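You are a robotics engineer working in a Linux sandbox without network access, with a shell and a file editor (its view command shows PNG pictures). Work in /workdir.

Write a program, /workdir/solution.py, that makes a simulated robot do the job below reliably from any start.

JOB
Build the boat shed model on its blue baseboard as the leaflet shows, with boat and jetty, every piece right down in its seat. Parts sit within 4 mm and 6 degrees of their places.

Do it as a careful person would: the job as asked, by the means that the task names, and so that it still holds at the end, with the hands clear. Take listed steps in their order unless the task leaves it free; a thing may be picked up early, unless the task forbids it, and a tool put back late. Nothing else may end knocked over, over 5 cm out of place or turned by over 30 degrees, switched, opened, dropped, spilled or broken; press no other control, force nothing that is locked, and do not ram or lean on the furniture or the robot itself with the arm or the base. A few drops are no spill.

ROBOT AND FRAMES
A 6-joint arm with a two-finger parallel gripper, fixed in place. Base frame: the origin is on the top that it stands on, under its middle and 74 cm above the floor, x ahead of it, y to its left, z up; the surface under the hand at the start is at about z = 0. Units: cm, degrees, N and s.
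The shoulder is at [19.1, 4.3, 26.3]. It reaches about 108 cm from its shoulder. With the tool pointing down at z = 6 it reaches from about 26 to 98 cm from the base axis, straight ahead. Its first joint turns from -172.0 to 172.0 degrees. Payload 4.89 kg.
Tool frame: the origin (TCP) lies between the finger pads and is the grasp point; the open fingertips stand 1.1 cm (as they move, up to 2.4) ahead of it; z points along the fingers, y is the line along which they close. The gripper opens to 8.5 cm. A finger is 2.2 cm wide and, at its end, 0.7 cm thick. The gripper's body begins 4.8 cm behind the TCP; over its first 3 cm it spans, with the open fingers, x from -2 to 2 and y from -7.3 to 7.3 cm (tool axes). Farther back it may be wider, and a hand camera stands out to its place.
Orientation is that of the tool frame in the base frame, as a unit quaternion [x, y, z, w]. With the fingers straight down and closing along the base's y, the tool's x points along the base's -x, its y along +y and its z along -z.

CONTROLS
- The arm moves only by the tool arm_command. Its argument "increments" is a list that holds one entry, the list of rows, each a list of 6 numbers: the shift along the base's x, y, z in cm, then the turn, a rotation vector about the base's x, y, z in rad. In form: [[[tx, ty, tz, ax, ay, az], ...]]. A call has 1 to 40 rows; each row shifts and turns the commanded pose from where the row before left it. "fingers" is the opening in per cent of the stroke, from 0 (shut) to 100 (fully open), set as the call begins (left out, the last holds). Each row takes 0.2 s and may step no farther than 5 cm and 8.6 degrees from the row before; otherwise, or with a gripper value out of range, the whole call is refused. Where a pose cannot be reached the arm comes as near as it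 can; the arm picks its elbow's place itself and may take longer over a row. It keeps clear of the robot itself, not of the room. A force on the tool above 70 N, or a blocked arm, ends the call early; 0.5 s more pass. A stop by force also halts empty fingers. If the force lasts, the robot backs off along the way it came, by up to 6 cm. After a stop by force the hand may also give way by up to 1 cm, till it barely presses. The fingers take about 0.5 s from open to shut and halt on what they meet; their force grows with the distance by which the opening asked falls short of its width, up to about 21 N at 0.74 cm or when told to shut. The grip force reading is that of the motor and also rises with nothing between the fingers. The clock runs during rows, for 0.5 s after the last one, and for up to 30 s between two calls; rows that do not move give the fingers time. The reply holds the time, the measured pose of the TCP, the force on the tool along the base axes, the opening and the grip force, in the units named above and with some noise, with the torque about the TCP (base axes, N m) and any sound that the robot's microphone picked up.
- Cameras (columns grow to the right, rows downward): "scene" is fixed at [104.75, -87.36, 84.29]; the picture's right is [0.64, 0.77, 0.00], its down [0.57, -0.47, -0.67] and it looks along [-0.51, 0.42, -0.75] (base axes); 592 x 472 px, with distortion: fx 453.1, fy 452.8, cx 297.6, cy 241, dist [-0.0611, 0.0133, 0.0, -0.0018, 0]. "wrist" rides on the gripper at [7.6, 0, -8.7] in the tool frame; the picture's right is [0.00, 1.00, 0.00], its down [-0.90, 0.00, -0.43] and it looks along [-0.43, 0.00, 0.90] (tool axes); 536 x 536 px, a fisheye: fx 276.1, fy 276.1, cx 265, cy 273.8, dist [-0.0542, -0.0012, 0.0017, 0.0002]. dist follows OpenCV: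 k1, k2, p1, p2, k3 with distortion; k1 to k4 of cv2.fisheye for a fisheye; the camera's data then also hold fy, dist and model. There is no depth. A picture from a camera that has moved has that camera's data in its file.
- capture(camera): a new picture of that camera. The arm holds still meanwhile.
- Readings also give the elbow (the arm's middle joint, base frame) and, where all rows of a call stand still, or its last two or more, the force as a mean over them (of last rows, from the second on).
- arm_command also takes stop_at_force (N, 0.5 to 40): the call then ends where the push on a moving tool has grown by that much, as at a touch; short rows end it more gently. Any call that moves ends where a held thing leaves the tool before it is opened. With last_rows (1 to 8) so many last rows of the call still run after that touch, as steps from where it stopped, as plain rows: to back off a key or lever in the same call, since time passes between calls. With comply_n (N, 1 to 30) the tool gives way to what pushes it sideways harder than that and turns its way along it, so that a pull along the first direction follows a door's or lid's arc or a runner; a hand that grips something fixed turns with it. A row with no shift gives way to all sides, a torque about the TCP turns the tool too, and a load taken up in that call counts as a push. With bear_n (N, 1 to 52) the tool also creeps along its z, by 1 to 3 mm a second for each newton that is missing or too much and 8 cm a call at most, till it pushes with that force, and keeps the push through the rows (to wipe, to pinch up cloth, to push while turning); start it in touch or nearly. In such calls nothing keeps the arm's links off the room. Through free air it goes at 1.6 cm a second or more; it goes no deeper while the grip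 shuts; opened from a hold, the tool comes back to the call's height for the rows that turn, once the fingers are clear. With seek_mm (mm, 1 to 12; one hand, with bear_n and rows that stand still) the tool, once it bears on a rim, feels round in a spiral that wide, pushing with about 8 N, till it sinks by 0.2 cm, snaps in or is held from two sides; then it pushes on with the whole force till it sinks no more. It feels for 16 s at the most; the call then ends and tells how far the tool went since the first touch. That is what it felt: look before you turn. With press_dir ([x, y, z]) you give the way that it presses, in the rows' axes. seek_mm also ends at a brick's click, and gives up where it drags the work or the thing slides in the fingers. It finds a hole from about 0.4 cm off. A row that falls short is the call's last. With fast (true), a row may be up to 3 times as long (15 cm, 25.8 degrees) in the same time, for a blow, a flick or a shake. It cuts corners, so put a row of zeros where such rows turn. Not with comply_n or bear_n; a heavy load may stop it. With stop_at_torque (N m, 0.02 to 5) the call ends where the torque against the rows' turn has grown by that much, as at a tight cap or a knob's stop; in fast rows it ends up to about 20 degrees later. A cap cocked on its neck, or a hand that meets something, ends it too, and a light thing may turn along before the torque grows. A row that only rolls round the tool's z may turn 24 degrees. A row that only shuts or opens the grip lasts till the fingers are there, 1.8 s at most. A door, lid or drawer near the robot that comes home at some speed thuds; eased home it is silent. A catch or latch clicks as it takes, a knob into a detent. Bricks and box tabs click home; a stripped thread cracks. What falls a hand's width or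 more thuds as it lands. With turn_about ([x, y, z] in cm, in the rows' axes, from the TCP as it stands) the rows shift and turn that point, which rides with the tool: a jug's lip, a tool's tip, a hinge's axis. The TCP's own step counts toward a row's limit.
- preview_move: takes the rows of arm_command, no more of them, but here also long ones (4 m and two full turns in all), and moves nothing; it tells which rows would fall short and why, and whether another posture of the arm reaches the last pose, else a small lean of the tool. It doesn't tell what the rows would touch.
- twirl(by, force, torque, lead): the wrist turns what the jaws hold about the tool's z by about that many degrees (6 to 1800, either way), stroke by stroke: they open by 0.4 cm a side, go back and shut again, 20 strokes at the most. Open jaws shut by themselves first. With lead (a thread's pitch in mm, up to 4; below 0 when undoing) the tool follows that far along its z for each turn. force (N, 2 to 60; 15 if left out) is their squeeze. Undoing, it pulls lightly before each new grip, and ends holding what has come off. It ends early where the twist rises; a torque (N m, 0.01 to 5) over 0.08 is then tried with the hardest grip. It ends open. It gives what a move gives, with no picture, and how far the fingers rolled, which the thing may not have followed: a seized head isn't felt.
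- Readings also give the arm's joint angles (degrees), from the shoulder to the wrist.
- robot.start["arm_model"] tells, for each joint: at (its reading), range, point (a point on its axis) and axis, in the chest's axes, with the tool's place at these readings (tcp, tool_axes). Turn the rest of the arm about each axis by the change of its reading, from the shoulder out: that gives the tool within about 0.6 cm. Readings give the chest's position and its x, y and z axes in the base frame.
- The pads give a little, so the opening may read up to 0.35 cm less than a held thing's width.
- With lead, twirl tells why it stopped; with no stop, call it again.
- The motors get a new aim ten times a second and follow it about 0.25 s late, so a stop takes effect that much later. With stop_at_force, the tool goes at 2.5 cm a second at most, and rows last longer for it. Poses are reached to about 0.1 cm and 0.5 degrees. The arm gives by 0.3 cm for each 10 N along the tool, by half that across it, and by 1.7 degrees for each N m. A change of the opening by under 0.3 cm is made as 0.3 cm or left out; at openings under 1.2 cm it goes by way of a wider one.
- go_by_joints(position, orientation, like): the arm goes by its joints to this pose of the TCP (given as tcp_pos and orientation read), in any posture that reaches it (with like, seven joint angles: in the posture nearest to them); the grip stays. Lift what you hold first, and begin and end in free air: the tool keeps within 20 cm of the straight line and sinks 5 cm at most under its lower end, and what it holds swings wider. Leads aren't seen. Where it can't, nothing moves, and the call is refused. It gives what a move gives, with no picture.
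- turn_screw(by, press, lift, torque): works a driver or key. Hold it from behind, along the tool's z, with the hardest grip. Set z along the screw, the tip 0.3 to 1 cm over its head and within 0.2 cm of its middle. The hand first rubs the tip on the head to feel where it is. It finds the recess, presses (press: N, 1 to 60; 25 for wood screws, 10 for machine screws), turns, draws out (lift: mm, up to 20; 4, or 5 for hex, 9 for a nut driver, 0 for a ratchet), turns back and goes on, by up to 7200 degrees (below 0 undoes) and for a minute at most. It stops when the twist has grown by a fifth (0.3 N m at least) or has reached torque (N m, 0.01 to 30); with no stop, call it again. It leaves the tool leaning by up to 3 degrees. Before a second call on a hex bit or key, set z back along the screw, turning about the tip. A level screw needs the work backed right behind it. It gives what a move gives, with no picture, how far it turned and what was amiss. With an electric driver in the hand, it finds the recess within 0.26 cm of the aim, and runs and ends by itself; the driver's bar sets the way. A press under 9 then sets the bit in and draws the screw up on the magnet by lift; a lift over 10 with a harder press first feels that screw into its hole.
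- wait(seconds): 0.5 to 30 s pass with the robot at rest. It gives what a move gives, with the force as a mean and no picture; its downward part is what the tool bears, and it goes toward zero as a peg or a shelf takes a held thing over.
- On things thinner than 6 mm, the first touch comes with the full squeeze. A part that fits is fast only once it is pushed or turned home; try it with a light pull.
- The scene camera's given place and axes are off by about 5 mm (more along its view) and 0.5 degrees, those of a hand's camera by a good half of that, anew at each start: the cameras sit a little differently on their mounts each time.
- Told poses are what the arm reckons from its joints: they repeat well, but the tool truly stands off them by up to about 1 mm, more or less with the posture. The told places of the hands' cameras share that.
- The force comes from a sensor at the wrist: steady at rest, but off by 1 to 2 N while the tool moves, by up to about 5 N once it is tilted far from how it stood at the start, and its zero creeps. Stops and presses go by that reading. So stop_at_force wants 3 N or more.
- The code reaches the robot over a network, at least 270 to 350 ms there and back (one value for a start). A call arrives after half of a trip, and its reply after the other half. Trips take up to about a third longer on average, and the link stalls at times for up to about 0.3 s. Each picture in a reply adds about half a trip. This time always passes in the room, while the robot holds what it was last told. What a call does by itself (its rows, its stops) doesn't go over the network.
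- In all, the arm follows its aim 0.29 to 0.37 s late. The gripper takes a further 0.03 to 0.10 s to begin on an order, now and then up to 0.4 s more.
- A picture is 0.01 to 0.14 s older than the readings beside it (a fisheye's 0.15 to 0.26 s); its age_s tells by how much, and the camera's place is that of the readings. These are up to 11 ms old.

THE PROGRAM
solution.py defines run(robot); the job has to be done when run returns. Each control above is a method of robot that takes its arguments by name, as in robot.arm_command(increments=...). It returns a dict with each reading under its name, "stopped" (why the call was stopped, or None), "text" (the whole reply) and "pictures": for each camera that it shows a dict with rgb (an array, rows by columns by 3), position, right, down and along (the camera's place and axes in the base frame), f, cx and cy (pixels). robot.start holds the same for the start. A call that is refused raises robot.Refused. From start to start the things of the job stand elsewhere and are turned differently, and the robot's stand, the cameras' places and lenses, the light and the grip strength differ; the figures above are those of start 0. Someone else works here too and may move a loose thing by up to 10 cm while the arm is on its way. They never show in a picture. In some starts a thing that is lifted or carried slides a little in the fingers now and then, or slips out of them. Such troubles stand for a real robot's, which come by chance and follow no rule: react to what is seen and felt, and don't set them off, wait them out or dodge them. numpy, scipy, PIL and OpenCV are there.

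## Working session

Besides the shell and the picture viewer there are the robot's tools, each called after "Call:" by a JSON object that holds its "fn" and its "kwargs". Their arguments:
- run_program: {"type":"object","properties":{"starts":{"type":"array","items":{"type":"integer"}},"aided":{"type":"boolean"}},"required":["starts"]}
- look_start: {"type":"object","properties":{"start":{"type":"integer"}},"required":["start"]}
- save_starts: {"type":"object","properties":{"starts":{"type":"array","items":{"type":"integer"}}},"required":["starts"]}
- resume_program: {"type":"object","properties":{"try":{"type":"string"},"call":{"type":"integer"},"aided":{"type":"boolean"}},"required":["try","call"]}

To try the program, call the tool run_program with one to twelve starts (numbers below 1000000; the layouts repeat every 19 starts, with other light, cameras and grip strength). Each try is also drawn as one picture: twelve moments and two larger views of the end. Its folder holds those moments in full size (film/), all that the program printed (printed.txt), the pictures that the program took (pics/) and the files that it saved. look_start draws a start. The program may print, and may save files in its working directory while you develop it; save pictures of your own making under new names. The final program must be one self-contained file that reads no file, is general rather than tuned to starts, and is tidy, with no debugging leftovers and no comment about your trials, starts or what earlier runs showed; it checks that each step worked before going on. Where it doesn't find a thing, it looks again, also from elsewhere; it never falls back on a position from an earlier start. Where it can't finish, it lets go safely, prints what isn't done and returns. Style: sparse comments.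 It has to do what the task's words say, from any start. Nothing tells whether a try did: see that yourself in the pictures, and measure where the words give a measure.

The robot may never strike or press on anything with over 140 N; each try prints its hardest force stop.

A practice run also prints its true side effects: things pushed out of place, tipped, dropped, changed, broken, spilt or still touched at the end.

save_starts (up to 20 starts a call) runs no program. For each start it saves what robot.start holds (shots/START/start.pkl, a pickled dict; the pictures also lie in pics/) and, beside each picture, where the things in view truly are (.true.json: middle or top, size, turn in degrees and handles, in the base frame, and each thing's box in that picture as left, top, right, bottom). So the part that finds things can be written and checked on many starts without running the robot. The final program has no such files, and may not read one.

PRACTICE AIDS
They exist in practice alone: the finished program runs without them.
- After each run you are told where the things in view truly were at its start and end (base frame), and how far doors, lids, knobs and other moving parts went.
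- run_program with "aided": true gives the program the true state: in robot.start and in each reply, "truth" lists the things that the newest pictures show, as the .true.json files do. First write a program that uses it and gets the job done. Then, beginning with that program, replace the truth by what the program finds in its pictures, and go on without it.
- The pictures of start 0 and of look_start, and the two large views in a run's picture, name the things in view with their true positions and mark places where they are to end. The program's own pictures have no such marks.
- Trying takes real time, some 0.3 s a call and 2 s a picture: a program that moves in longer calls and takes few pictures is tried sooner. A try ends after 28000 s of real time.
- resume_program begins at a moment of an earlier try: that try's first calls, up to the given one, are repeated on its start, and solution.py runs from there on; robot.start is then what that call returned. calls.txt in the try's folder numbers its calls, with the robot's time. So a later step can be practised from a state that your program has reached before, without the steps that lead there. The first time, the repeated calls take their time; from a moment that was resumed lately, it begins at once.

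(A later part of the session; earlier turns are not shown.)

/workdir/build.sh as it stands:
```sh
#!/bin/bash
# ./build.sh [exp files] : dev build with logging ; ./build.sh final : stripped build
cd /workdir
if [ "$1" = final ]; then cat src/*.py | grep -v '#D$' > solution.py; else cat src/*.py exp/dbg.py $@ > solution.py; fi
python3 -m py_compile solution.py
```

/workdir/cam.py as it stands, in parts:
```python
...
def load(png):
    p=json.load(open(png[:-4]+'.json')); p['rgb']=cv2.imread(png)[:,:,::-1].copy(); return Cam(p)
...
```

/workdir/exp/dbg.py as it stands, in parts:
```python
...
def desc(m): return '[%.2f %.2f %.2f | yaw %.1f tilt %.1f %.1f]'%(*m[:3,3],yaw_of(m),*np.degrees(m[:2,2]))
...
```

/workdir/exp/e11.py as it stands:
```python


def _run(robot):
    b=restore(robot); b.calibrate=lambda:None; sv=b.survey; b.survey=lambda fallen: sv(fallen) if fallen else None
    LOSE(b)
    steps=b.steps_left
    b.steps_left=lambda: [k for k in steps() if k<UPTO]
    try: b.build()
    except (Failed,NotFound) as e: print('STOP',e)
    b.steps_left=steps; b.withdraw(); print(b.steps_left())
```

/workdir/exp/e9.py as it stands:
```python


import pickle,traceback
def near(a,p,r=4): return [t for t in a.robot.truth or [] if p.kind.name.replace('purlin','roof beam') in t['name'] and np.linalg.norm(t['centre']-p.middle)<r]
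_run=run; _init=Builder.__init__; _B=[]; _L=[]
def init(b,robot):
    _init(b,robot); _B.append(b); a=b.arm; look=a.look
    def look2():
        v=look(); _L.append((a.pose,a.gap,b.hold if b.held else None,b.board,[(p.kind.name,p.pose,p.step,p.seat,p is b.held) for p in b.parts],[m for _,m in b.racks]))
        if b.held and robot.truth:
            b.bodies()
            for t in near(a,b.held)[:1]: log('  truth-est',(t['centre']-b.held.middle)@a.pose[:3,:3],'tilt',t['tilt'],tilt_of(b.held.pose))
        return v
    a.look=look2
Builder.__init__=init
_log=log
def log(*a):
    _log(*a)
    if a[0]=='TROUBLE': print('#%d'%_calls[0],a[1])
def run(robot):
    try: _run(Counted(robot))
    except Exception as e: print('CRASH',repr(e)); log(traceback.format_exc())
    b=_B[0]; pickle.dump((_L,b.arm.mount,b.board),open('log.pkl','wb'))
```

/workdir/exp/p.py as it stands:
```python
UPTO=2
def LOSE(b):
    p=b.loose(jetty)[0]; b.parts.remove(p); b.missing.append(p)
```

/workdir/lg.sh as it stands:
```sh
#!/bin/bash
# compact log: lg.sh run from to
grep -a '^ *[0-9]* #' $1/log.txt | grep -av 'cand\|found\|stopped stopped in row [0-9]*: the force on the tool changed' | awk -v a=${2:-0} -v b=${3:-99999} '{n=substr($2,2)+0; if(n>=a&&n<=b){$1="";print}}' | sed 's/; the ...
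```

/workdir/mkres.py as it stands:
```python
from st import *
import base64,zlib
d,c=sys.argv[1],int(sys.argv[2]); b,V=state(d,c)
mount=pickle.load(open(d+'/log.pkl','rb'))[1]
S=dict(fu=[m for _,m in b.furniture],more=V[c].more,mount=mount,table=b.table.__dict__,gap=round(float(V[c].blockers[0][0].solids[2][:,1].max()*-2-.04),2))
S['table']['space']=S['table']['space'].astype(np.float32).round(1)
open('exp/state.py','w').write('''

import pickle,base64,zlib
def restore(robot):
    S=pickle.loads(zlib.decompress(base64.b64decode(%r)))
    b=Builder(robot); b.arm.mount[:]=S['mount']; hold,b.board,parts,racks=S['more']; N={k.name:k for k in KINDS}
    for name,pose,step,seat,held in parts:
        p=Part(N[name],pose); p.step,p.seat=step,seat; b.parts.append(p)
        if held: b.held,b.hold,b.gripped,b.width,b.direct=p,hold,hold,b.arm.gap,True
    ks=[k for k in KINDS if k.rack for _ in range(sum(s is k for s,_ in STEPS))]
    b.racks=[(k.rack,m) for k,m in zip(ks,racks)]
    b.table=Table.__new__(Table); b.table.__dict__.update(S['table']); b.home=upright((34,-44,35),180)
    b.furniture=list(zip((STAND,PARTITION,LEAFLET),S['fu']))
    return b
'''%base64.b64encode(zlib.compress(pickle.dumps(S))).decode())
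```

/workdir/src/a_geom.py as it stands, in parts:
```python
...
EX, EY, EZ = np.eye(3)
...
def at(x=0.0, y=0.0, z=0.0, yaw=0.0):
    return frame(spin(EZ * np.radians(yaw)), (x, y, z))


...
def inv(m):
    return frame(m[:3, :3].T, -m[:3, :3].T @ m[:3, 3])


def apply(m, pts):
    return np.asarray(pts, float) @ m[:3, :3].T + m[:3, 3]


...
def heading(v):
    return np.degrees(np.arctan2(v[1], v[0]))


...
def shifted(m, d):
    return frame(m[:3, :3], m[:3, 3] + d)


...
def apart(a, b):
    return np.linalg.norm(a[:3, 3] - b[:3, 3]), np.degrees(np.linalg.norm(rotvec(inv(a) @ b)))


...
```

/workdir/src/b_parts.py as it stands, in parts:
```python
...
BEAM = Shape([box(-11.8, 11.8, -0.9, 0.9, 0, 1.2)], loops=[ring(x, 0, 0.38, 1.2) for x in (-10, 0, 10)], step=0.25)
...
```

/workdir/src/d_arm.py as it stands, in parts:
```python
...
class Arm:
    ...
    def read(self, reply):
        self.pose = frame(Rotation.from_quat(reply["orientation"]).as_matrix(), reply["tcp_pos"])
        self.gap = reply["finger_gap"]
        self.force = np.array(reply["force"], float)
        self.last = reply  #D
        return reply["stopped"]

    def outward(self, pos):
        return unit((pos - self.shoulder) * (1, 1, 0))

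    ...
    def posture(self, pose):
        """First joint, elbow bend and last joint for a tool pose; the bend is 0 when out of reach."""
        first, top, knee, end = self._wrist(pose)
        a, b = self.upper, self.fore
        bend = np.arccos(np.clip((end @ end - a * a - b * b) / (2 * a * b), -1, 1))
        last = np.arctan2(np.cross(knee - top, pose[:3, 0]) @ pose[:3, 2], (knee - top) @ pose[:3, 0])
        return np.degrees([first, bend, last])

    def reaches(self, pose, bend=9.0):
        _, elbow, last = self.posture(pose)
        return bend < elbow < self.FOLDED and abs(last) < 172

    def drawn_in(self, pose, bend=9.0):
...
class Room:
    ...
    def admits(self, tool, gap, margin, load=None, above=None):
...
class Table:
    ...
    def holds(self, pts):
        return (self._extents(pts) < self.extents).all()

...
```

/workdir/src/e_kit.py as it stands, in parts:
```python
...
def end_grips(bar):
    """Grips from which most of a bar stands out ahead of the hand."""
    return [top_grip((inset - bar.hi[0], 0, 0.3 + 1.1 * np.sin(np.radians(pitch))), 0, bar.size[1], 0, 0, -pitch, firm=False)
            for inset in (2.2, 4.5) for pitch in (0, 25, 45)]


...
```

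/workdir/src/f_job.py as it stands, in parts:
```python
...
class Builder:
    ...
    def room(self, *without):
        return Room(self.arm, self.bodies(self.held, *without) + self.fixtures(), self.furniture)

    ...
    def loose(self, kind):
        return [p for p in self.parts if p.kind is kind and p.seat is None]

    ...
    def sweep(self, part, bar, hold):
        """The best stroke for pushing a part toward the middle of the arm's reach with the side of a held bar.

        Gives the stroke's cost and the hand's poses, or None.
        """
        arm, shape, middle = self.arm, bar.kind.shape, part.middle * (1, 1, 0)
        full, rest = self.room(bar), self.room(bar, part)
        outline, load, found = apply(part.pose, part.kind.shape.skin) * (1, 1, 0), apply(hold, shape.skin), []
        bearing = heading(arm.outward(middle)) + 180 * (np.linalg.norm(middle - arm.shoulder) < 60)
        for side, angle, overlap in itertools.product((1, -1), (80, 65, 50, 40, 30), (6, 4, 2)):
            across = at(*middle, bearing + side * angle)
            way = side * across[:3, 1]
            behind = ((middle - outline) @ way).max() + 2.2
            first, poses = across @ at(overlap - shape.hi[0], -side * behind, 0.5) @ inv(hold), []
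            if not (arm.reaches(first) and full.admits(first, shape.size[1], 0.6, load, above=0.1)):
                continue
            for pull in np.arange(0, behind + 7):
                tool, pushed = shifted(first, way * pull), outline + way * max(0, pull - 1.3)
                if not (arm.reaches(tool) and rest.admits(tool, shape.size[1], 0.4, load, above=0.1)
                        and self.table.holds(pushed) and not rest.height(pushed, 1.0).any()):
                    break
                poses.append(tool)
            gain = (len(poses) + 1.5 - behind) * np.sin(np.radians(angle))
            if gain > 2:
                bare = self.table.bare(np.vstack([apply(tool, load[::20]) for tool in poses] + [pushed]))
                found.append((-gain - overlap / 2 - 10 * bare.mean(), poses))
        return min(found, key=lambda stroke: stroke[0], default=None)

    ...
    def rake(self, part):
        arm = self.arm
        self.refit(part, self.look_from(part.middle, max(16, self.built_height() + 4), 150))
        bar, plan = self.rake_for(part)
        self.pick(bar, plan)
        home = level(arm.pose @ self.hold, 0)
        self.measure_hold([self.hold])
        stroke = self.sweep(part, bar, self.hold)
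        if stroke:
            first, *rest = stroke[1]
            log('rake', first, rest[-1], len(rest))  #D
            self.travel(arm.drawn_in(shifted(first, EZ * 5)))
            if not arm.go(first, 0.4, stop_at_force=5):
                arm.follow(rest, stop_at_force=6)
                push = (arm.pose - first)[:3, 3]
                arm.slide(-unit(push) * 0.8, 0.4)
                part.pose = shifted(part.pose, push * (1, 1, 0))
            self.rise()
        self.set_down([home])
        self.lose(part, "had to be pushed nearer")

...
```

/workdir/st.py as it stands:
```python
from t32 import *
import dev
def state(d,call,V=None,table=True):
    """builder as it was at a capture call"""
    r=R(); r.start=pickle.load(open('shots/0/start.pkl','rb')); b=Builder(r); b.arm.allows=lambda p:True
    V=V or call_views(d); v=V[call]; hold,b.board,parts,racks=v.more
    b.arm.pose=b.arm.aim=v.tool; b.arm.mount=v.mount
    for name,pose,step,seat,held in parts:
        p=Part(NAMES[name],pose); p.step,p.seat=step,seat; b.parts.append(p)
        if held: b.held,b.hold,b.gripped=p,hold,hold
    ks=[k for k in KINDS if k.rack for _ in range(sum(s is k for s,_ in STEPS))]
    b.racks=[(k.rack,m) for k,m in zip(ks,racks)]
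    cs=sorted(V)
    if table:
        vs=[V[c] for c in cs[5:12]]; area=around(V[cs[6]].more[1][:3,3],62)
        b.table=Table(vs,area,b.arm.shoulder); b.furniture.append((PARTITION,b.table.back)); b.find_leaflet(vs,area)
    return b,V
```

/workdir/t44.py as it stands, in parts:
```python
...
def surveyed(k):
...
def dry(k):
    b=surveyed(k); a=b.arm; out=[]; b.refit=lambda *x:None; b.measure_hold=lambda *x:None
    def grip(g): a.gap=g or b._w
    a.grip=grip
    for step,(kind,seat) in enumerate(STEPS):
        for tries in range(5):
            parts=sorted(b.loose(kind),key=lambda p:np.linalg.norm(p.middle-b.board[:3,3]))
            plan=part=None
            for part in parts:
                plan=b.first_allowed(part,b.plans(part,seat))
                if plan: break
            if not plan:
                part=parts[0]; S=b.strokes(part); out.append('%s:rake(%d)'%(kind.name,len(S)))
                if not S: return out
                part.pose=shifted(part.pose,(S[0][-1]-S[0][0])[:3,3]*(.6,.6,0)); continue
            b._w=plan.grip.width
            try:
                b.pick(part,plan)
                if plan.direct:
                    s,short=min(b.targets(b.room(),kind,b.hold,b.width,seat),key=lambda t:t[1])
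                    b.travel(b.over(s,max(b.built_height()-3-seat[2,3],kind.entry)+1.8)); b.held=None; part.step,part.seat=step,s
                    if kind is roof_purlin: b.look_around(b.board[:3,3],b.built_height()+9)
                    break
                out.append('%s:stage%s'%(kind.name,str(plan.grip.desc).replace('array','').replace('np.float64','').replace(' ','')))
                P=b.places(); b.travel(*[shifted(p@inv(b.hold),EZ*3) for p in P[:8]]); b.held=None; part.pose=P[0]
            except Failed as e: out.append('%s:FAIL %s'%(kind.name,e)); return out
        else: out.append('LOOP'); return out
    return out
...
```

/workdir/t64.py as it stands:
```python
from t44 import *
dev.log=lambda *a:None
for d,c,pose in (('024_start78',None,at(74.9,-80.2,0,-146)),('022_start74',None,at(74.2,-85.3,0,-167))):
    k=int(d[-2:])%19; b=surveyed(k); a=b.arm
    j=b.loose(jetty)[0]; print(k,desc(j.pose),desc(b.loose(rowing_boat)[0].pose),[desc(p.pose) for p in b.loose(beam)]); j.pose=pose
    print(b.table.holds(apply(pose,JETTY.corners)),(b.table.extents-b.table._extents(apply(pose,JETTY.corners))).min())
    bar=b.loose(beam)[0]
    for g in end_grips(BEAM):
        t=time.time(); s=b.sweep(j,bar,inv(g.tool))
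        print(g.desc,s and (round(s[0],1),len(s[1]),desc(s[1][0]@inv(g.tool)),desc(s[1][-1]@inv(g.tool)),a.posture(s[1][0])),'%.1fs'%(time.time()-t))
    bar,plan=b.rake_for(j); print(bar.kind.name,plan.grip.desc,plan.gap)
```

```bash
cd /workdir && cat > t65.py <<'E'
from t44 import *
dev.log=lambda *a:None
b=surveyed(2); a=b.arm; part=b.loose(jetty)[0]; part.pose=at(74.9,-80.2,0,-146); bar=b.loose(beam)[0]
shape, middle = bar.kind.shape, part.middle * (1, 1, 0)
full, rest = b.room(bar), b.room(bar, part)
outline=apply(part.pose, part.kind.shape.skin) * (1, 1, 0)
bearing = heading(a.outward(middle))
print('boat',b.loose(rowing_boat)[0].middle, bearing)
for g in end_grips(BEAM)[:3]:
  hold=inv(g.tool); load=apply(hold,shape.skin)
  for side,angle,overlap in itertools.product((1,-1),(65,50,40,30,20),(6,2)):
    across = at(*middle, bearing + side * angle); way = side * across[:3, 1]
    behind = ((middle - outline) @ way).max() + 2.2
    first = across @ at(overlap - shape.hi[0], -side * behind, 0.5) @ inv(hold)
    print(g.desc[3],side,angle,overlap,'%.1f'%behind,first[:2,3].round(0),'r %.1f'%np.linalg.norm((first[:3,3]-a.shoulder)[:2]),a.posture(first).round(),'over %.1f'%apart(first,a.drawn_in(first))[0],full.admits(first,1.8,.6,load,above=.1))
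E
OMP_NUM_THREADS=1 python3 t65.py 2>&1 | grep -v '^leaflet'
```

```text
boat [ 59.229 -82.31    1.224] -49.32994057867505
0.0 1 65 6 5.7 [ 62. -90.] r 105.7 [-66.   0.  99.] over 13.4 False
0.0 1 65 2 5.7 [ 58. -91.] r 104.7 [-68.   0.  97.] over 12.4 True
0.0 1 50 6 7.1 [ 60. -87.] r 102.6 [-66.   0. 113.] over 10.2 False
0.0 1 50 2 7.1 [ 56. -88.] r 100.6 [-68.   0. 111.] over 8.2 False
0.0 1 40 6 7.8 [ 58. -85.] r 100.2 [-66.   0. 123.] over 8.0 False
0.0 1 40 2 7.8 [ 54. -85.] r 97.6 [-68.   0. 121.] over 5.4 False
0.0 1 30 6 8.3 [ 58. -83.] r 97.7 [-66.   0. 133.] over 5.4 False
0.0 1 30 2 8.3 [ 54. -82.] r 94.6 [-68.   0. 132.] over 2.4 False
0.0 1 20 6 8.7 [ 57. -80.] r 95.2 [-66.   0. 144.] over 2.8 False
0.0 1 20 2 8.7 [ 54. -78.] r 91.7 [-67.  18. 142.] over 0.0 False
0.0 -1 65 6 6.9 [ 88. -69.] r 106.9 [ -47.    0. -113.] over 14.6 True
0.0 -1 65 2 6.9 [ 89. -65.] r 105.8 [ -45.    0. -111.] over 13.6 True
0.0 -1 50 6 8.0 [ 85. -66.] r 103.4 [ -47.    0. -128.] over 11.0 True
0.0 -1 50 2 8.0 [ 86. -62.] r 101.4 [ -46.    0. -126.] over 9.0 True
0.0 -1 40 6 8.5 [ 83. -65.] r 100.7 [ -48.    0. -138.] over 8.4 True
0.0 -1 40 2 8.5 [ 83. -61.] r 98.2 [ -46.    0. -137.] over 5.8 True
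0.0 -1 30 6 8.8 [ 81. -63.] r 98.0 [ -48.    0. -149.] over 5.6 True
0.0 -1 30 2 8.8 [ 80. -60.] r 94.9 [ -47.    0. -148.] over 2.6 True
0.0 -1 20 6 8.8 [ 78. -63.] r 95.3 [ -49.    0. -160.] over 3.0 True
0.0 -1 20 2 8.8 [ 76. -59.] r 91.8 [ -48.   17. -159.] over 0.0 True
0.0 1 65 6 5.7 [ 61. -90.] r 105.4 [-72.   0.  93.] over 11.0 False
0.0 1 65 2 5.7 [ 57. -91.] r 104.4 [-74.   0.  90.] over 10.2 True
0.0 1 50 6 7.1 [ 59. -87.] r 102.1 [-72.   0. 109.] over 5.2 False
0.0 1 50 2 7.1 [ 55. -88.] r 100.1 [-74.   0. 106.] over 3.4 False
0.0 1 40 6 7.8 [ 57. -85.] r 99.6 [-72.   0. 120.] over 1.2 False
0.0 1 40 2 7.8 [ 53. -85.] r 97.0 [-74.  22. 117.] over 0.0 False
0.0 1 30 6 8.3 [ 57. -83.] r 96.9 [-71.  31. 131.] over 0.0 False
0.0 1 30 2 8.3 [ 53. -81.] r 93.9 [-73.  44. 129.] over 0.0 False
0.0 1 20 6 8.7 [ 56. -80.] r 94.3 [-70.  46. 142.] over 0.0 False
0.0 1 20 2 8.7 [ 53. -78.] r 90.8 [-72.  58. 140.] over 0.0 False
0.0 -1 65 6 6.9 [ 88. -68.] r 106.6 [ -42.    0. -109.] over 12.2 True
0.0 -1 65 2 6.9 [ 90. -64.] r 105.6 [ -40.    0. -107.] over 11.6 True
0.0 -1 50 6 8.0 [ 85. -65.] r 102.8 [ -42.    0. -125.] over 6.2 True
0.0 -1 50 2 8.0 [ 86. -61.] r 100.9 [ -40.    0. -123.] over 4.6 True
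0.0 -1 40 6 8.5 [ 83. -64.] r 100.1 [ -43.    0. -136.] over 2.0 True
0.0 -1 40 2 8.5 [ 83. -60.] r 97.5 [ -41.   14. -135.] over 0.0 True
0.0 -1 30 6 8.8 [ 80. -62.] r 97.2 [ -44.   28. -148.] over 0.0 True
0.0 -1 30 2 8.8 [ 80. -59.] r 94.1 [ -43.   42. -146.] over 0.0 True
0.0 -1 20 6 8.8 [ 77. -62.] r 94.4 [ -47.   45. -159.] over 0.0 True
0.0 -1 20 2 8.8 [ 76. -58.] r 90.9 [ -45.   56. -158.] over 0.0 True
0.0 1 65 6 5.7 [ 60. -90.] r 105.3 [-76.   0.  88.] over 10.2 False
0.0 1 65 2 5.7 [ 56. -91.] r 104.3 [-78.   0.  84.] over 9.8 True
0.0 1 50 6 7.1 [ 58. -87.] r 101.7 [-77.   0. 108.] over 2.6 False
0.0 1 50 2 7.1 [ 54. -88.] r 99.8 [-79.   0. 105.] over 1.2 False
0.0 1 40 6 7.8 [ 57. -85.] r 99.1 [-76.  28. 121.] over 0.0 False
0.0 1 40 2 7.8 [ 53. -84.] r 96.6 [-79.  39. 118.] over 0.0 False
0.0 1 30 6 8.3 [ 56. -82.] r 96.4 [-75.  47. 134.] over 0.0 False
0.0 1 30 2 8.3 [ 52. -81.] r 93.3 [-78.  56. 131.] over 0.0 False
0.0 1 20 6 8.7 [ 56. -79.] r 93.7 [-74.  60. 145.] over 0.0 False
0.0 1 20 2 8.7 [ 52. -77.] r 90.2 [-76.  69. 143.] over 0.0 False
0.0 -1 65 6 6.9 [ 88. -67.] r 106.4 [ -38.    0. -108.] over 11.8 True
0.0 -1 65 2 6.9 [ 90. -64.] r 105.5 [ -35.    0. -105.] over 11.4 True
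0.0 -1 50 6 8.0 [ 86. -65.] r 102.5 [ -38.    0. -128.] over 4.6 True
0.0 -1 50 2 8.0 [ 86. -61.] r 100.6 [ -36.    0. -125.] over 3.0 True
0.0 -1 40 6 8.5 [ 83. -63.] r 99.6 [ -39.   15. -140.] over 0.0 True
0.0 -1 40 2 8.5 [ 83. -59.] r 97.1 [ -37.   30. -138.] over 0.0 True
0.0 -1 30 6 8.8 [ 80. -62.] r 96.7 [ -41.   42. -151.] over 0.0 False
0.0 -1 30 2 8.8 [ 80. -58.] r 93.6 [ -40.   52. -150.] over 0.0 True
0.0 -1 20 6 8.8 [ 77. -61.] r 93.8 [ -44.   57. -162.] over 0.0 True
0.0 -1 20 2 8.8 [ 76. -57.] r 90.3 [ -43.   66. -161.] over 0.0 True
```

```bash
cd /workdir && python3 - <<'E'
s=open('src/f_job.py').read()
a=s.index("        for side, angle, overlap in itertools.product((1, -1), (80"); b=s.index("        return min(found, key=lambda stroke")
s=s[:a]+'''        for side, angle, overlap in itertools.product((1, -1), (60, 50, 40, 30, 20), (6, 4.5, 3)):
            slant = at(yaw=bearing + side * angle)
            corner = outline[(side * outline @ slant[:3, 1]).argmin()]
            first = at(*corner) @ slant @ at(overlap - shape.hi[0], -2.0 * side, 0.5) @ inv(hold)
            if not (arm.reaches(first) and full.admits(first, shape.size[1], 0.6, load, above=0.1)):
                continue
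            way, poses = apply(at(yaw=bearing + side * (angle + 115)), EX), []
            for pull in range(12):
                tool, pushed = shifted(first, way * pull), outline + way * max(0, pull - 2)
                if not (arm.reaches(tool) and rest.admits(tool, shape.size[1], 0.4, load, above=0.1)
                        and self.table.holds(pushed)):
                    break
                poses.append(tool)
            if len(poses) > 5:
                bare = self.table.bare(np.vstack([apply(tool, load[::20]) for tool in poses] + [pushed]))
                gain = (len(poses) - 3) * np.sin(np.radians(angle + 25))
                found.append((-gain - overlap / 2 - 10 * bare.mean(), poses))
'''+s[b:]
s=s.replace("part.pose = shifted(part.pose, push * (1, 1, 0))","part.pose = shifted(part.pose, push * (0.5, 0.5, 0))")
open('src/f_job.py','w').write(s)
E
OMP_NUM_THREADS=1 python3 t64.py 2>&1 | grep -v '^leaflet' | sed 's/np.float64//g'
```

```text
2 pos [ 71.42  -72.811  -0.039] yaw 36.92 tilt [0.11 0.09] pos [ 59.229 -82.309   0.074] yaw -70.53 tilt [-0.   -0.03] ['pos [ 43.621 -37.784   0.028] yaw 131.17 tilt [-0.01  0.02]', 'pos [ 52.305 -35.672   0.013] yaw 132.17 tilt [0.03 0.02]']
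True 12.959662907419528
(((-9.600000000000001), 0, (0.3)), 0, 0, 0.0, 0.0) None 0.1s
(((-9.600000000000001), 0, (0.7648800879147695)), 0, -25, 0.0, 0.0) ((-13.5), 10, 'pos [ 83.056 -70.597   0.5  ] yaw -89.33 tilt [-0. -0.]', 'pos [ 74.856 -66.889   0.5  ] yaw -89.33 tilt [-0. -0.]', array([ -41.353,   13.92 , -134.836])) 0.1s
(((-9.600000000000001), 0, (1.0778174593052023)), 0, -45, 0.0, 0.0) ((-13.6), 9, 'pos [ 83.074 -72.097   0.5  ] yaw -89.33 tilt [-0.  0.]', 'pos [ 75.785 -68.801   0.5  ] yaw -89.33 tilt [-0.  0.]', array([ -38.382,   25.831, -138.925])) 0.1s
(((-7.300000000000001), 0, (0.3)), 0, 0, 0.0, 0.0) None 0.0s
(((-7.300000000000001), 0, (0.7648800879147695)), 0, -25, 0.0, 0.0) ((-13.5), 8, 'pos [ 82.034 -71.85    0.5  ] yaw -79.33 tilt [-0. -0.]', 'pos [ 75.251 -70.117   0.5  ] yaw -79.33 tilt [-0. -0.]', array([ -44.99 ,   22.935, -148.235])) 0.1s
(((-7.300000000000001), 0, (1.0778174593052023)), 0, -45, 0.0, 0.0) ((-13.5), 10, 'pos [ 83.056 -70.597   0.5  ] yaw -89.33 tilt [-0.  0.]', 'pos [ 74.856 -66.889   0.5  ] yaw -89.33 tilt [-0.  0.]', array([ -38.788,   22.953, -139.335])) 0.1s
beam (((-7.300000000000001), 0, (0.7648800879147695)), 0, -25, 0.0, 0.0) 4.0
17 pos [ 69.486 -77.759   0.009] yaw 13.43 tilt [0.1  0.06] pos [ 55.499 -89.043   0.105] yaw 92.52 tilt [-0.    0.08] ['pos [ 45.099 -38.185   0.019] yaw 127.01 tilt [ 0.05 -0.06]', 'pos [ 57.143 -39.069   0.046] yaw 148.45 tilt [0.02 0.01]']
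True 11.851340824254322
(((-9.600000000000001), 0, (0.3)), 0, 0, 0.0, 0.0) None 0.0s
(((-9.600000000000001), 0, (0.7648800879147695)), 0, -25, 0.0, 0.0) ((-15.1), 9, 'pos [ 81.499 -76.407   0.5  ] yaw -81.35 tilt [0. 0.]', 'pos [ 73.822 -74.155   0.5  ] yaw -81.35 tilt [0. 0.]', array([ -46.068,   12.838, -147.327])) 0.1s
(((-9.600000000000001), 0, (1.0778174593052023)), 0, -45, 0.0, 0.0) None 0.0s
(((-7.300000000000001), 0, (0.3)), 0, 0, 0.0, 0.0) None 0.0s
(((-7.300000000000001), 0, (0.7648800879147695)), 0, -25, 0.0, 0.0) None 0.0s
(((-7.300000000000001), 0, (1.0778174593052023)), 0, -45, 0.0, 0.0) None 0.0s
beam (((-9.600000000000001), 0, (0.7648800879147695)), 0, -25, 0.0, 0.0) 3.1
```

```bash
cd /workdir && ./lg.sh runs/024_start78 36 70 130; ./lg.sh runs/022_start74 36 60 130; grep -n capture runs/024_start78/calls.txt | sed -n 12,16p;  python3 mkres.py runs/024_start78 42 2>&1 | tail -1; ./build.sh exp/state.py exp/e9.py exp/e11.py exp/p.py
```

```text
 #38 leaflet [3.65 -51.52 0.01 | yaw -158.7 tilt 0.0 0.0] 1.00 210
 #39 plan jetty ((0, 0, 3.4), 0, 0, -15, 0) 5.40 False
 #42 refit jetty [0.00 0.00 -0.00 | yaw 0.0 tilt 0.0 0.0] 0.00 248 [0. 0. 0. 0. 0. 0.]
 #42 TROUBLE the jetty is not where it was
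 #59 refit jetty [-0.01 -0.02 0.02 | yaw 0.0 tilt 0.0 -0.0] 1.00 228 [1. 1. 1. 1. 1. 1.]
 #59 TROUBLE the jetty lies where the hand cannot take it
 #39 plan jetty ((-3.6, 0, 3.4), 180, -36, -5, 0) 5.40 False
 #42 refit jetty [0.00 0.00 0.00 | yaw -0.0 tilt 0.0 0.0] 0.00 263 [0. 0. 0. 0. 0. 0.]
 #42 TROUBLE the jetty is not where it was
 #58 refit jetty [0.00 0.02 0.01 | yaw -0.2 tilt -0.0 0.0] 0.89 229 [1. 0.82 0.98 0.89 0.99 0.86]
 #58 TROUBLE the jetty lies where the hand cannot take it
35:35 72.0 s capture
38:38 76.9 s capture
42:42 97.5 s capture
46:46 109.5 s capture
49:49 115.0 s capture
leaflet pos [  3.646 -51.522   0.009] yaw -158.71 tilt [0.   0.01] 1.00 210
```

Call:
{"fn": "resume_program", "kwargs": {"try": "024_start78", "call": 42, "aided": true}}

```text
start 78: the program ran to its end; ended at 751 s after 256 calls; force stops 0; side effects: none; picture: runs/025_start78/film.png
truly, at the start (base frame, cm): boat shed baseboard middle [32.6, -49.2, 1.9], turned 140.0 degrees; model post middle [52.6, -75.0, 6.2], turned 135.0 degrees; model post middle [49.2, -71.7, 6.2], turned 135.0 degrees; model post middle [45.9, -68.4, 6.2], turned 135.0 degrees; model post middle [56.0, -71.6, 6.2], turned 135.0 degrees; model post middle [52.6, -68.3, 6.2], turned 135.0 degrees; model post middle [49.3, -65.0, 6.2], turned 135.0 degrees; model window wall middle [65.8, -55.1, 4.7], turned 135.0 degrees; model window wall middle [62.2, -58.7, 4.7], turned 135.0 degrees; model door wall middle [58.7, -62.2, 4.7], turned 135.0 degrees; model rowing boat middle [59.2, -82.4, 1.2], turned -71.0 degrees; model jetty middle [71.4, -72.9, 1.9], turned -143.0 degrees; model wall beam middle [52.3, -35.7, 0.6], turned 132.0 degrees; model wall beam middle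 [43.6, -37.8, 0.6], turned 131.0 degrees; model roof truss middle [19.5, -35.0, 3.8], turned 135.0 degrees; model roof truss middle [15.6, -31.1, 3.8], turned 135.0 degrees
truly, at the end (base frame, cm): boat shed baseboard middle [32.6, -49.2, 1.9], turned 140.0 degrees; model post middle [52.6, -75.0, 6.2], turned 135.0 degrees; model post middle [49.2, -71.7, 6.2], turned 135.0 degrees; model post middle [45.9, -68.4, 6.2], turned 135.0 degrees; model post middle [56.0, -71.6, 6.2], turned 135.0 degrees; model post middle [52.6, -68.3, 6.2], turned 135.0 degrees; model post middle [49.3, -65.0, 6.2], turned 135.0 degrees; model window wall middle [65.8, -55.1, 4.7], turned 135.0 degrees; model window wall middle [62.2, -58.7, 4.7], turned 135.0 degrees; model door wall middle [58.7, -62.2, 4.7], turned 135.0 degrees; model rowing boat middle [28.4, -49.0, 4.2], turned 140.0 degrees; model jetty middle [32.6, -39.6, 2.9], turned -40.0 degrees; model wall beam middle [52.3, -35.7, 0.6], turned 132.0 degrees; model wall beam middle [43.5, -38.0, 0.6], turned 132.0 degrees; model roof truss middle [19.5, -35.0, 3.8], turned 135.0 degrees; model roof truss middle [15.6, -31.1, 3.8], turned 135.0 degrees
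#40 the jetty had to be pushed nearer
#79 the jetty had to be pushed nearer
#118 the jetty had to be pushed nearer
[2, 3, 4, 5, 6, 7, 8, 9, 10, 11, 12, 13, 14, 15, 16, 17, 18]
```

```bash
cd /workdir && ./lg.sh runs/025_start78 0 170 150; grep -a 'found' runs/025_start78/log.txt
```

```text
 #17 refit jetty [-0.01 0.02 0.03 | yaw 0.1 tilt -0.0 0.0] 1.00 228 [1. 1. 1. 1. 1. 1.]
 #18 plan beam ((np.float64(-7.300000000000001), 0, np.float64(0.7648800879147695)), 0, -25, 0.0, 0.0) 4.00 False
 #21 refit beam [0.03 -0.00 -0.02 | yaw 0.0 tilt 0.0 0.0] 1.00 238 [1. 1. 1. 1. 1. 1.]
 #24 gripped 1.81 [-2.2 -0.5 0.8] [-0.02 -0.00 0.04 | yaw 0.1 tilt 0.1 0.1]
 #26 truth-est [ 0.04 0.03 -0.08] tilt 0 0.16
 #26 measured [ 0.02 0.08 0.01 -0.56 0.13 0.14] 1.00 206
 #26 rake [80.64 -63.56 3.40 | yaw -79.4 tilt 5.1 -23.6] [73.85 -61.83 3.40 | yaw -79.4 tilt 5.1 -23.6] 7
 #36 truth-est [-0.02 -0.16 -0.07] tilt 0 0.21
 #36 measured [-0.04 -0.02 0. -0.25 -0.16 -0.07] 1.00 205
 #38 staged [-0.02 0.06 -0.02 | yaw 0.2 tilt -0.0 0.4] [43.68 -37.82 0.00 | yaw 131.7 tilt 0.0 0.0] stopped in row 19: the force on the tool changed b
 #40 TROUBLE the jetty had to be pushed nearer
 #57 refit jetty [0.01 0.03 0.01 | yaw -0.7 tilt 0.2 0.4] 0.94 344 [1. 0.92 0.97 0.9 0.99 0.94]
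 #58 plan beam ((np.float64(-9.600000000000001), 0, np.float64(0.7648800879147695)), 0, -25, 0.0, 0.0) 4.00 False
 #61 refit beam [0.01 0.06 -0.03 | yaw 0.2 tilt 0.0 0.0] 1.00 238 [1. 1. 1. 1. 1. 1.]
 #64 gripped 1.81 [-1.3 0.2 1.4] [-0.07 -0.04 0.02 | yaw 0.0 tilt 0.2 0.0]
 #66 truth-est [ 0.05 -0.07 0.01] tilt 0 0.19
 #66 measured [ 0.02 0.07 0.01 -0.41 0.09 0.03] 0.98 192
 #66 rake [79.87 -57.91 3.40 | yaw -100.8 tilt -4.1 -24.0] [75.00 -54.41 3.40 | yaw -100.8 tilt -4.1 -24.0] 6
 #75 truth-est [ 0.04 -0.13 -0.07] tilt 0 0.24
 #75 measured [-0.01 0.02 -0.01 -0.12 -0.04 -0.12] 0.98 196
 #77 staged [-0.03 0.01 -0.05 | yaw -0.1 tilt -0.0 0.3] [43.59 -37.89 0.00 | yaw 132.0 tilt 0.0 0.0] stopped in row 19: the force on the tool changed 
 #79 TROUBLE the jetty had to be pushed nearer
 #96 refit jetty [-0.01 -0.05 0.02 | yaw -0.6 tilt -0.1 -0.6] 0.90 273 [0.98 0.89 0.94 0.86 0.97 0.93]
 #97 plan purlin ((np.float64(-10.3), 0, np.float64(0.3)), 0, 0, 0.0, 0.0) 3.40 False
 #100 refit purlin [-0.05 -0.04 -0.01 | yaw 0.0 tilt -0.0 -0.0] 0.84 147 [1. 0.82 1. 0.82 1. 0.62]
 #100 notches up 0.81
 #103 gripped 1.20 [ 0. -0.1 0.5] [0.01 -0.10 -0.00 | yaw 0.1 tilt -0.1 0.3]
 #105 measured [ 0.08 0.05 -0.03 0.32 0.54 -0.01] 0.97 98
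 #105 rake [79.15 -55.99 3.18 | yaw -111.4 tilt -0.1 0.7] [75.70 -52.37 3.18 | yaw -111.4 tilt -0.1 0.7] 5
 #114 measured [ 0.02 0.01 -0.05 0.28 -0.2 0.06] 0.97 99
 #116 staged [0.05 0.05 0.22 | yaw -0.1 tilt -0.2 -0.0] [32.36 -14.81 0.00 | yaw 140.4 tilt 0.0 0.0] stopped in row 15: the force on the tool changed 
 #118 TROUBLE the jetty had to be pushed nearer
 #145 plan jetty (array([0., 1., 0.]), array([0. , 0. , 3.4]), -15, 180, 0.9, np.float64(0.41), 2) 5.40 False
 #148 refit jetty [-0.07 0.01 -0.03 | yaw -0.0 tilt -0.2 0.3] 0.77 409 [0.88 0.74 0.84 0.65 0.86 0.76]
 #151 gripped 3.19 [ 0. -0.5 1. ] [-0.02 0.01 0.00 | yaw -0.2 tilt -0.2 0.2]
 #153 truth-est [-0.01 0.01 0. ] tilt 180 179.47
 #153 measured [-0.01 0.04 0.16 -0.23 -2.16 0.3 ] 0.80 370
 #153 measured [-0.01 0.04 0.16 -0.23 -2.16 0.3 ] 0.80 370
 #153 places [(np.float64(33.8), 2), (np.float64(40.0), 2), (np.float64(33.9), 2), (np.float64(34.1), 2), (np.float64(34.2), 2), (np.float64(34.1), 2)
 #156 truth-est [-0.07 -0.12 -0.18] tilt 178 179.66
 #156 measured [ 0.06 0. -0.06 0.01 0.38 -0.12] 0.77 369
 #158 staged [-0.05 -0.03 -0.03 | yaw -0.2 tilt -0.4 -0.2] [20.15 -73.17 3.81 | yaw 60.0 tilt 0.2 -0.1] stopped in row 18: the force on the tool chang
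 #161 plan jetty (array([0., 1., 0.]), array([0. , 0. , 3.4]), -45, 180, 0.15, np.float64(0.28), 1) 5.40 False
 #164 refit jetty [-0.18 -0.06 -0.08 | yaw -0.1 tilt 0.1 -0.3] 0.77 375 [0.94 0.7 0.93 0.6 0.96 0.68]
 #167 gripped 3.19 [-0.4 -1. 0.4] [0.01 0.00 0.03 | yaw 0.3 tilt -0.0 -0.2]
 #169 truth-est [ 0.09 -0.03 0.07] tilt 180 179.88
 #169 measured [ 0.09 0.02 0.09 0.08 -0.86 -0.37] 0.78 305
 #169 measured [ 0.09 0.02 0.09 0.08 -0.86 -0.38] 0.78 306
 #169 places [(np.float64(20.4), 1), (np.float64(31.8), 1), (np.float64(15.1), 1), (np.float64(6.7), 1), (np.float64(5.9), 1), (np.float64(6.4), 1), (
  76 #13 found jetty [74.99 -80.12 -0.18 | yaw 34.0 tilt 0.4 -0.0] 0.81
 162 #53 found jetty [68.81 -76.70 3.79 | yaw 39.9 tilt -0.2 0.5] 0.78
 258 #92 found jetty [66.45 -75.76 3.77 | yaw -120.2 tilt -0.7 0.7] 0.83
 373 #144 found jetty [64.80 -74.94 3.79 | yaw 74.0 tilt -0.9 0.5] 0.81
```

View /workdir/runs/025_start78/film.png

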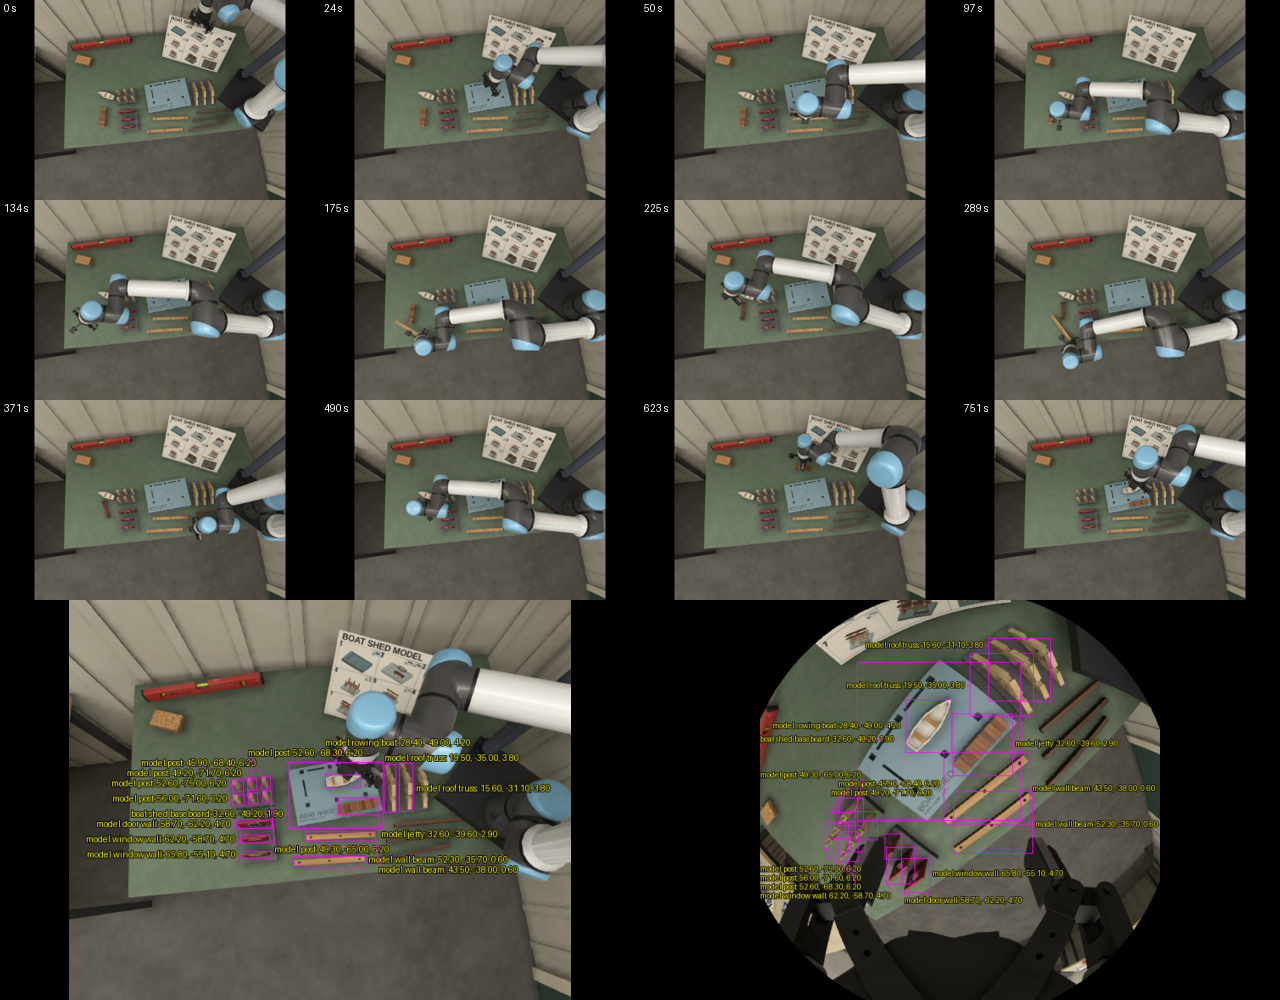

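```bash
cd /workdir && sed -i 's/arm.slide(-unit(push) \* 0.8, 0.4)/arm.slide(-unit(push) * 3.5, 0.7)/' src/f_job.py && sed -i 's/UPTO=2/UPTO=1/' exp/p.py && ./build.sh exp/state.py exp/e9.py exp/e11.py exp/p.py
```

```text
(no output)
```

Call:
{"fn": "resume_program", "kwargs": {"try": "024_start78", "call": 42, "aided": true}}

```text
start 78: the program ran to its end; ended at 324 s after 92 calls; force stops 0; side effects: none; picture: runs/026_start78/film.png
truly, at the start (base frame, cm): boat shed baseboard middle [32.6, -49.2, 1.9], turned 140.0 degrees; model post middle [52.6, -75.0, 6.2], turned 135.0 degrees; model post middle [49.2, -71.7, 6.2], turned 135.0 degrees; model post middle [45.9, -68.4, 6.2], turned 135.0 degrees; model post middle [56.0, -71.6, 6.2], turned 135.0 degrees; model post middle [52.6, -68.3, 6.2], turned 135.0 degrees; model post middle [49.3, -65.0, 6.2], turned 135.0 degrees; model window wall middle [65.8, -55.1, 4.7], turned 135.0 degrees; model window wall middle [62.2, -58.7, 4.7], turned 135.0 degrees; model door wall middle [58.7, -62.2, 4.7], turned 135.0 degrees; model rowing boat middle [59.2, -82.4, 1.2], turned -71.0 degrees; model jetty middle [71.4, -72.9, 1.9], turned -143.0 degrees; model wall beam middle [52.3, -35.7, 0.6], turned 132.0 degrees; model wall beam middle [43.6, -37.8, 0.6], turned 131.0 degrees; model roof truss middle [19.5, -35.0, 3.8], turned 135.0 degrees; model roof truss middle [15.6, -31.1, 3.8], turned 135.0 degrees
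truly, at the end (base frame, cm): boat shed baseboard middle [32.6, -49.2, 1.9], turned 140.0 degrees; model post middle [52.6, -75.0, 6.2], turned 135.0 degrees; model post middle [49.2, -71.7, 6.2], turned 135.0 degrees; model post middle [45.9, -68.4, 6.2], turned 135.0 degrees; model post middle [56.0, -71.6, 6.2], turned 135.0 degrees; model post middle [52.6, -68.3, 6.2], turned 135.0 degrees; model post middle [49.3, -65.0, 6.2], turned 135.0 degrees; model window wall middle [65.8, -55.1, 4.7], turned 135.0 degrees; model window wall middle [62.2, -58.7, 4.7], turned 135.0 degrees; model door wall middle [58.7, -62.2, 4.7], turned 135.0 degrees; model rowing boat middle [59.2, -82.4, 1.2], turned -71.0 degrees; model jetty middle [32.6, -39.6, 2.9], turned -40.0 degrees; model wall beam middle [52.3, -35.7, 0.6], turned 132.0 degrees; model wall beam middle [43.7, -37.8, 0.6], turned 131.0 degrees; model roof truss middle [19.5, -35.0, 3.8], turned 135.0 degrees; model roof truss middle [15.6, -31.1, 3.8], turned 135.0 degrees
#40 the jetty had to be pushed nearer
[1, 2, 3, 4, 5, 6, 7, 8, 9, 10, 11, 12, 13, 14, 15, 16, 17, 18]
```

```bash
cd /workdir && ./lg.sh runs/026_start78 0 170 150 | grep -v 'hold\|left\|board'; grep -a 'found' runs/026_start78/log.txt;  python3 mkres.py runs/022_start74 42 2>&1 | tail -1; ./build.sh exp/state.py exp/e9.py exp/e11.py exp/p.py
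```

```text
 #17 refit jetty [-0.02 -0.00 -0.00 | yaw 0.1 tilt 0.0 -0.0] 1.00 228 [1. 1. 1. 1. 1. 1.]
 #18 plan beam ((np.float64(-7.300000000000001), 0, np.float64(0.7648800879147695)), 0, -25, 0.0, 0.0) 4.00 False
 #21 refit beam [0.04 -0.01 -0.01 | yaw 0.0 tilt -0.0 0.0] 1.00 238 [1. 1. 1. 1. 1. 1.]
 #24 gripped 1.81 [-1.8 -0.3 1.2] [-0.04 -0.00 -0.01 | yaw -0.2 tilt 0.1 0.0]
 #26 truth-est [-0.02 -0.05 -0.03] tilt 0 0.20
 #26 measured [-0.01 0.07 0.05 -0.46 0.03 -0.17] 0.93 205
 #26 rake [80.65 -63.54 3.48 | yaw -79.6 tilt 4.9 -23.8] [74.83 -62.07 3.48 | yaw -79.6 tilt 4.9 -23.8] 6
 #36 truth-est [ 0.05 -0.08 -0.09] tilt 0 0.39
 #36 measured [ 0.02 -0.01 -0.03 -0.22 0.05 0.04] 0.94 205
 #38 staged [-0.03 -0.02 0.00 | yaw -0.1 tilt -0.2 0.6] [43.72 -37.74 0.00 | yaw 131.3 tilt 0.0 0.0] stopped in row 18: the force on the tool changed 
 #40 TROUBLE the jetty had to be pushed nearer
 #54 plan jetty ((-1.8, 0, 3.4), 180, 0, 35, 0) 5.40 False
 #57 refit jetty [0.06 -0.01 0.05 | yaw -0.1 tilt -0.0 -0.1] 0.89 314 [0.83 0.92 0.99 0.95 0.96 0.88]
 #60 gripped 3.15 [1.9 0.8 1.1] [-0.01 -0.03 0.02 | yaw -0.3 tilt -0.1 0.2]
 #62 truth-est [-0.01 -0.78 -0.31] tilt 1 34.38
 #62 measured [-0.06 0.01 0.63 -1.36 0.37 0.41] 0.54 151
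 #62 measured [ 0.02 -0.21 -0.18 35.33 0.24 0.53] 0.93 268
 #62 places [(np.float64(0.8), 0), (np.float64(0.8), 0), (np.float64(0.7), 0), (np.float64(0.6), 0), (np.float64(0.5), 0), (np.float64(0.8), 0), (np.f
 #65 truth-est [ 0.02 -0.09 -0.04] tilt 0 0.24
 #65 measured [-0.11 0.02 -0.01 0.08 -0.11 -0.12] 0.94 265
 #67 staged [0.00 -0.05 0.11 | yaw 0.2 tilt -0.1 -0.1] [23.16 -67.68 -0.10 | yaw 0.0 tilt 0.0 0.0] stopped in row 17: the force on the tool changed by
 #70 plan jetty ((0, 0, 3.4), 180, 0, 0, 0) 5.40 True
 #73 refit jetty [-0.02 -0.08 0.00 | yaw 0.4 tilt -0.1 0.0] 0.88 176 [0.72 1. 0.99 1. 0.83 0.97]
 #76 gripped 3.19 [ 0.3 -0.1 1.2] [0.01 -0.08 -0.01 | yaw 0.0 tilt -0.1 0.2]
 #77 insert 0 0.00
 #80 truth-est [ 0.08 -0. -0.07] tilt 0 0.46
 #83 truth-est [ 0. -0.1 0.11] tilt 0 0.34
 #86 truth-est [ 0.02 -0.09 0.03] tilt 0 0.20
 #89 sits jetty [0.02 -0.02 0.01 | yaw 0.0 tilt -0.1 -0.0] 0.82 176 0.03
  26 #13 found jetty [74.97 -80.11 -0.13 | yaw -146.0 tilt 0.5 -0.2] 0.81
 122 #53 found jetty [72.36 -80.43 -0.17 | yaw -136.2 tilt 0.8 -0.5] 0.81
leaflet pos [  3.262 -49.135   0.027] yaw -145.49 tilt [0.01 0.01] 0.98 211
```

Call:
{"fn": "resume_program", "kwargs": {"try": "022_start74", "call": 42, "aided": true}}

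```text
start 74: the program ran to its end; ended at 875 s after 282 calls; force stops 0; side effects: none; picture: runs/027_start74/film.png
truly, at the start (base frame, cm): boat shed baseboard middle [34.7, -49.0, 1.9], turned 138.0 degrees; model post middle [52.6, -75.0, 6.2], turned 135.0 degrees; model post middle [49.2, -71.7, 6.2], turned 135.0 degrees; model post middle [45.9, -68.4, 6.2], turned 135.0 degrees; model post middle [56.0, -71.6, 6.2], turned 135.0 degrees; model post middle [52.6, -68.3, 6.2], turned 135.0 degrees; model post middle [49.3, -65.0, 6.2], turned 135.0 degrees; model window wall middle [65.8, -55.1, 4.7], turned 135.0 degrees; model window wall middle [62.2, -58.7, 4.7], turned 135.0 degrees; model door wall middle [58.7, -62.2, 4.7], turned 135.0 degrees; model rowing boat middle [55.4, -89.1, 1.2], turned 92.0 degrees; model jetty middle [69.4, -77.8, 1.9], turned -167.0 degrees; model wall beam middle [57.1, -39.1, 0.6], turned -32.0 degrees; model wall beam middle [45.0, -38.2, 0.6], turned 127.0 degrees; model roof truss middle [19.5, -35.0, 3.8], turned 135.0 degrees; model roof truss middle [15.6, -31.1, 3.8], turned 135.0 degrees
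truly, at the end (base frame, cm): boat shed baseboard middle [34.7, -49.0, 1.9], turned 138.0 degrees; model post middle [52.6, -75.0, 6.2], turned 135.0 degrees; model post middle [49.2, -71.7, 6.2], turned 135.0 degrees; model post middle [45.9, -68.4, 6.2], turned 135.0 degrees; model post middle [56.0, -71.6, 6.2], turned 135.0 degrees; model post middle [52.6, -68.3, 6.2], turned 135.0 degrees; model post middle [49.3, -65.0, 6.2], turned 135.0 degrees; model window wall middle [65.8, -55.1, 4.7], turned 135.0 degrees; model window wall middle [62.2, -58.7, 4.7], turned 135.0 degrees; model door wall middle [58.7, -62.2, 4.7], turned 135.0 degrees; model rowing boat middle [55.4, -89.1, 1.2], turned 92.0 degrees; model jetty middle [35.1, -39.4, 2.9], turned 138.0 degrees; model wall beam middle [57.1, -39.1, 0.6], turned -32.0 degrees; model wall beam middle [45.4, -37.8, 0.6], turned 128.0 degrees; model roof truss middle [19.5, -35.0, 3.8], turned 135.0 degrees; model roof truss middle [15.6, -31.1, 3.8], turned 135.0 degrees
#33 the jetty had to be pushed nearer
#68 the jetty had to be pushed nearer
#103 the jetty had to be pushed nearer
#146 the jetty had to be pushed nearer
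#164 the jetty lies where the hand cannot take it
#180 the jetty lies where the hand cannot take it
#196 the jetty lies where the hand cannot take it
#212 the jetty lies where the hand cannot take it
#228 the jetty lies where the hand cannot take it
[1, 2, 3, 4, 5, 6, 7, 8, 9, 10, 11, 12, 13, 14, 15, 16, 17, 18]
```

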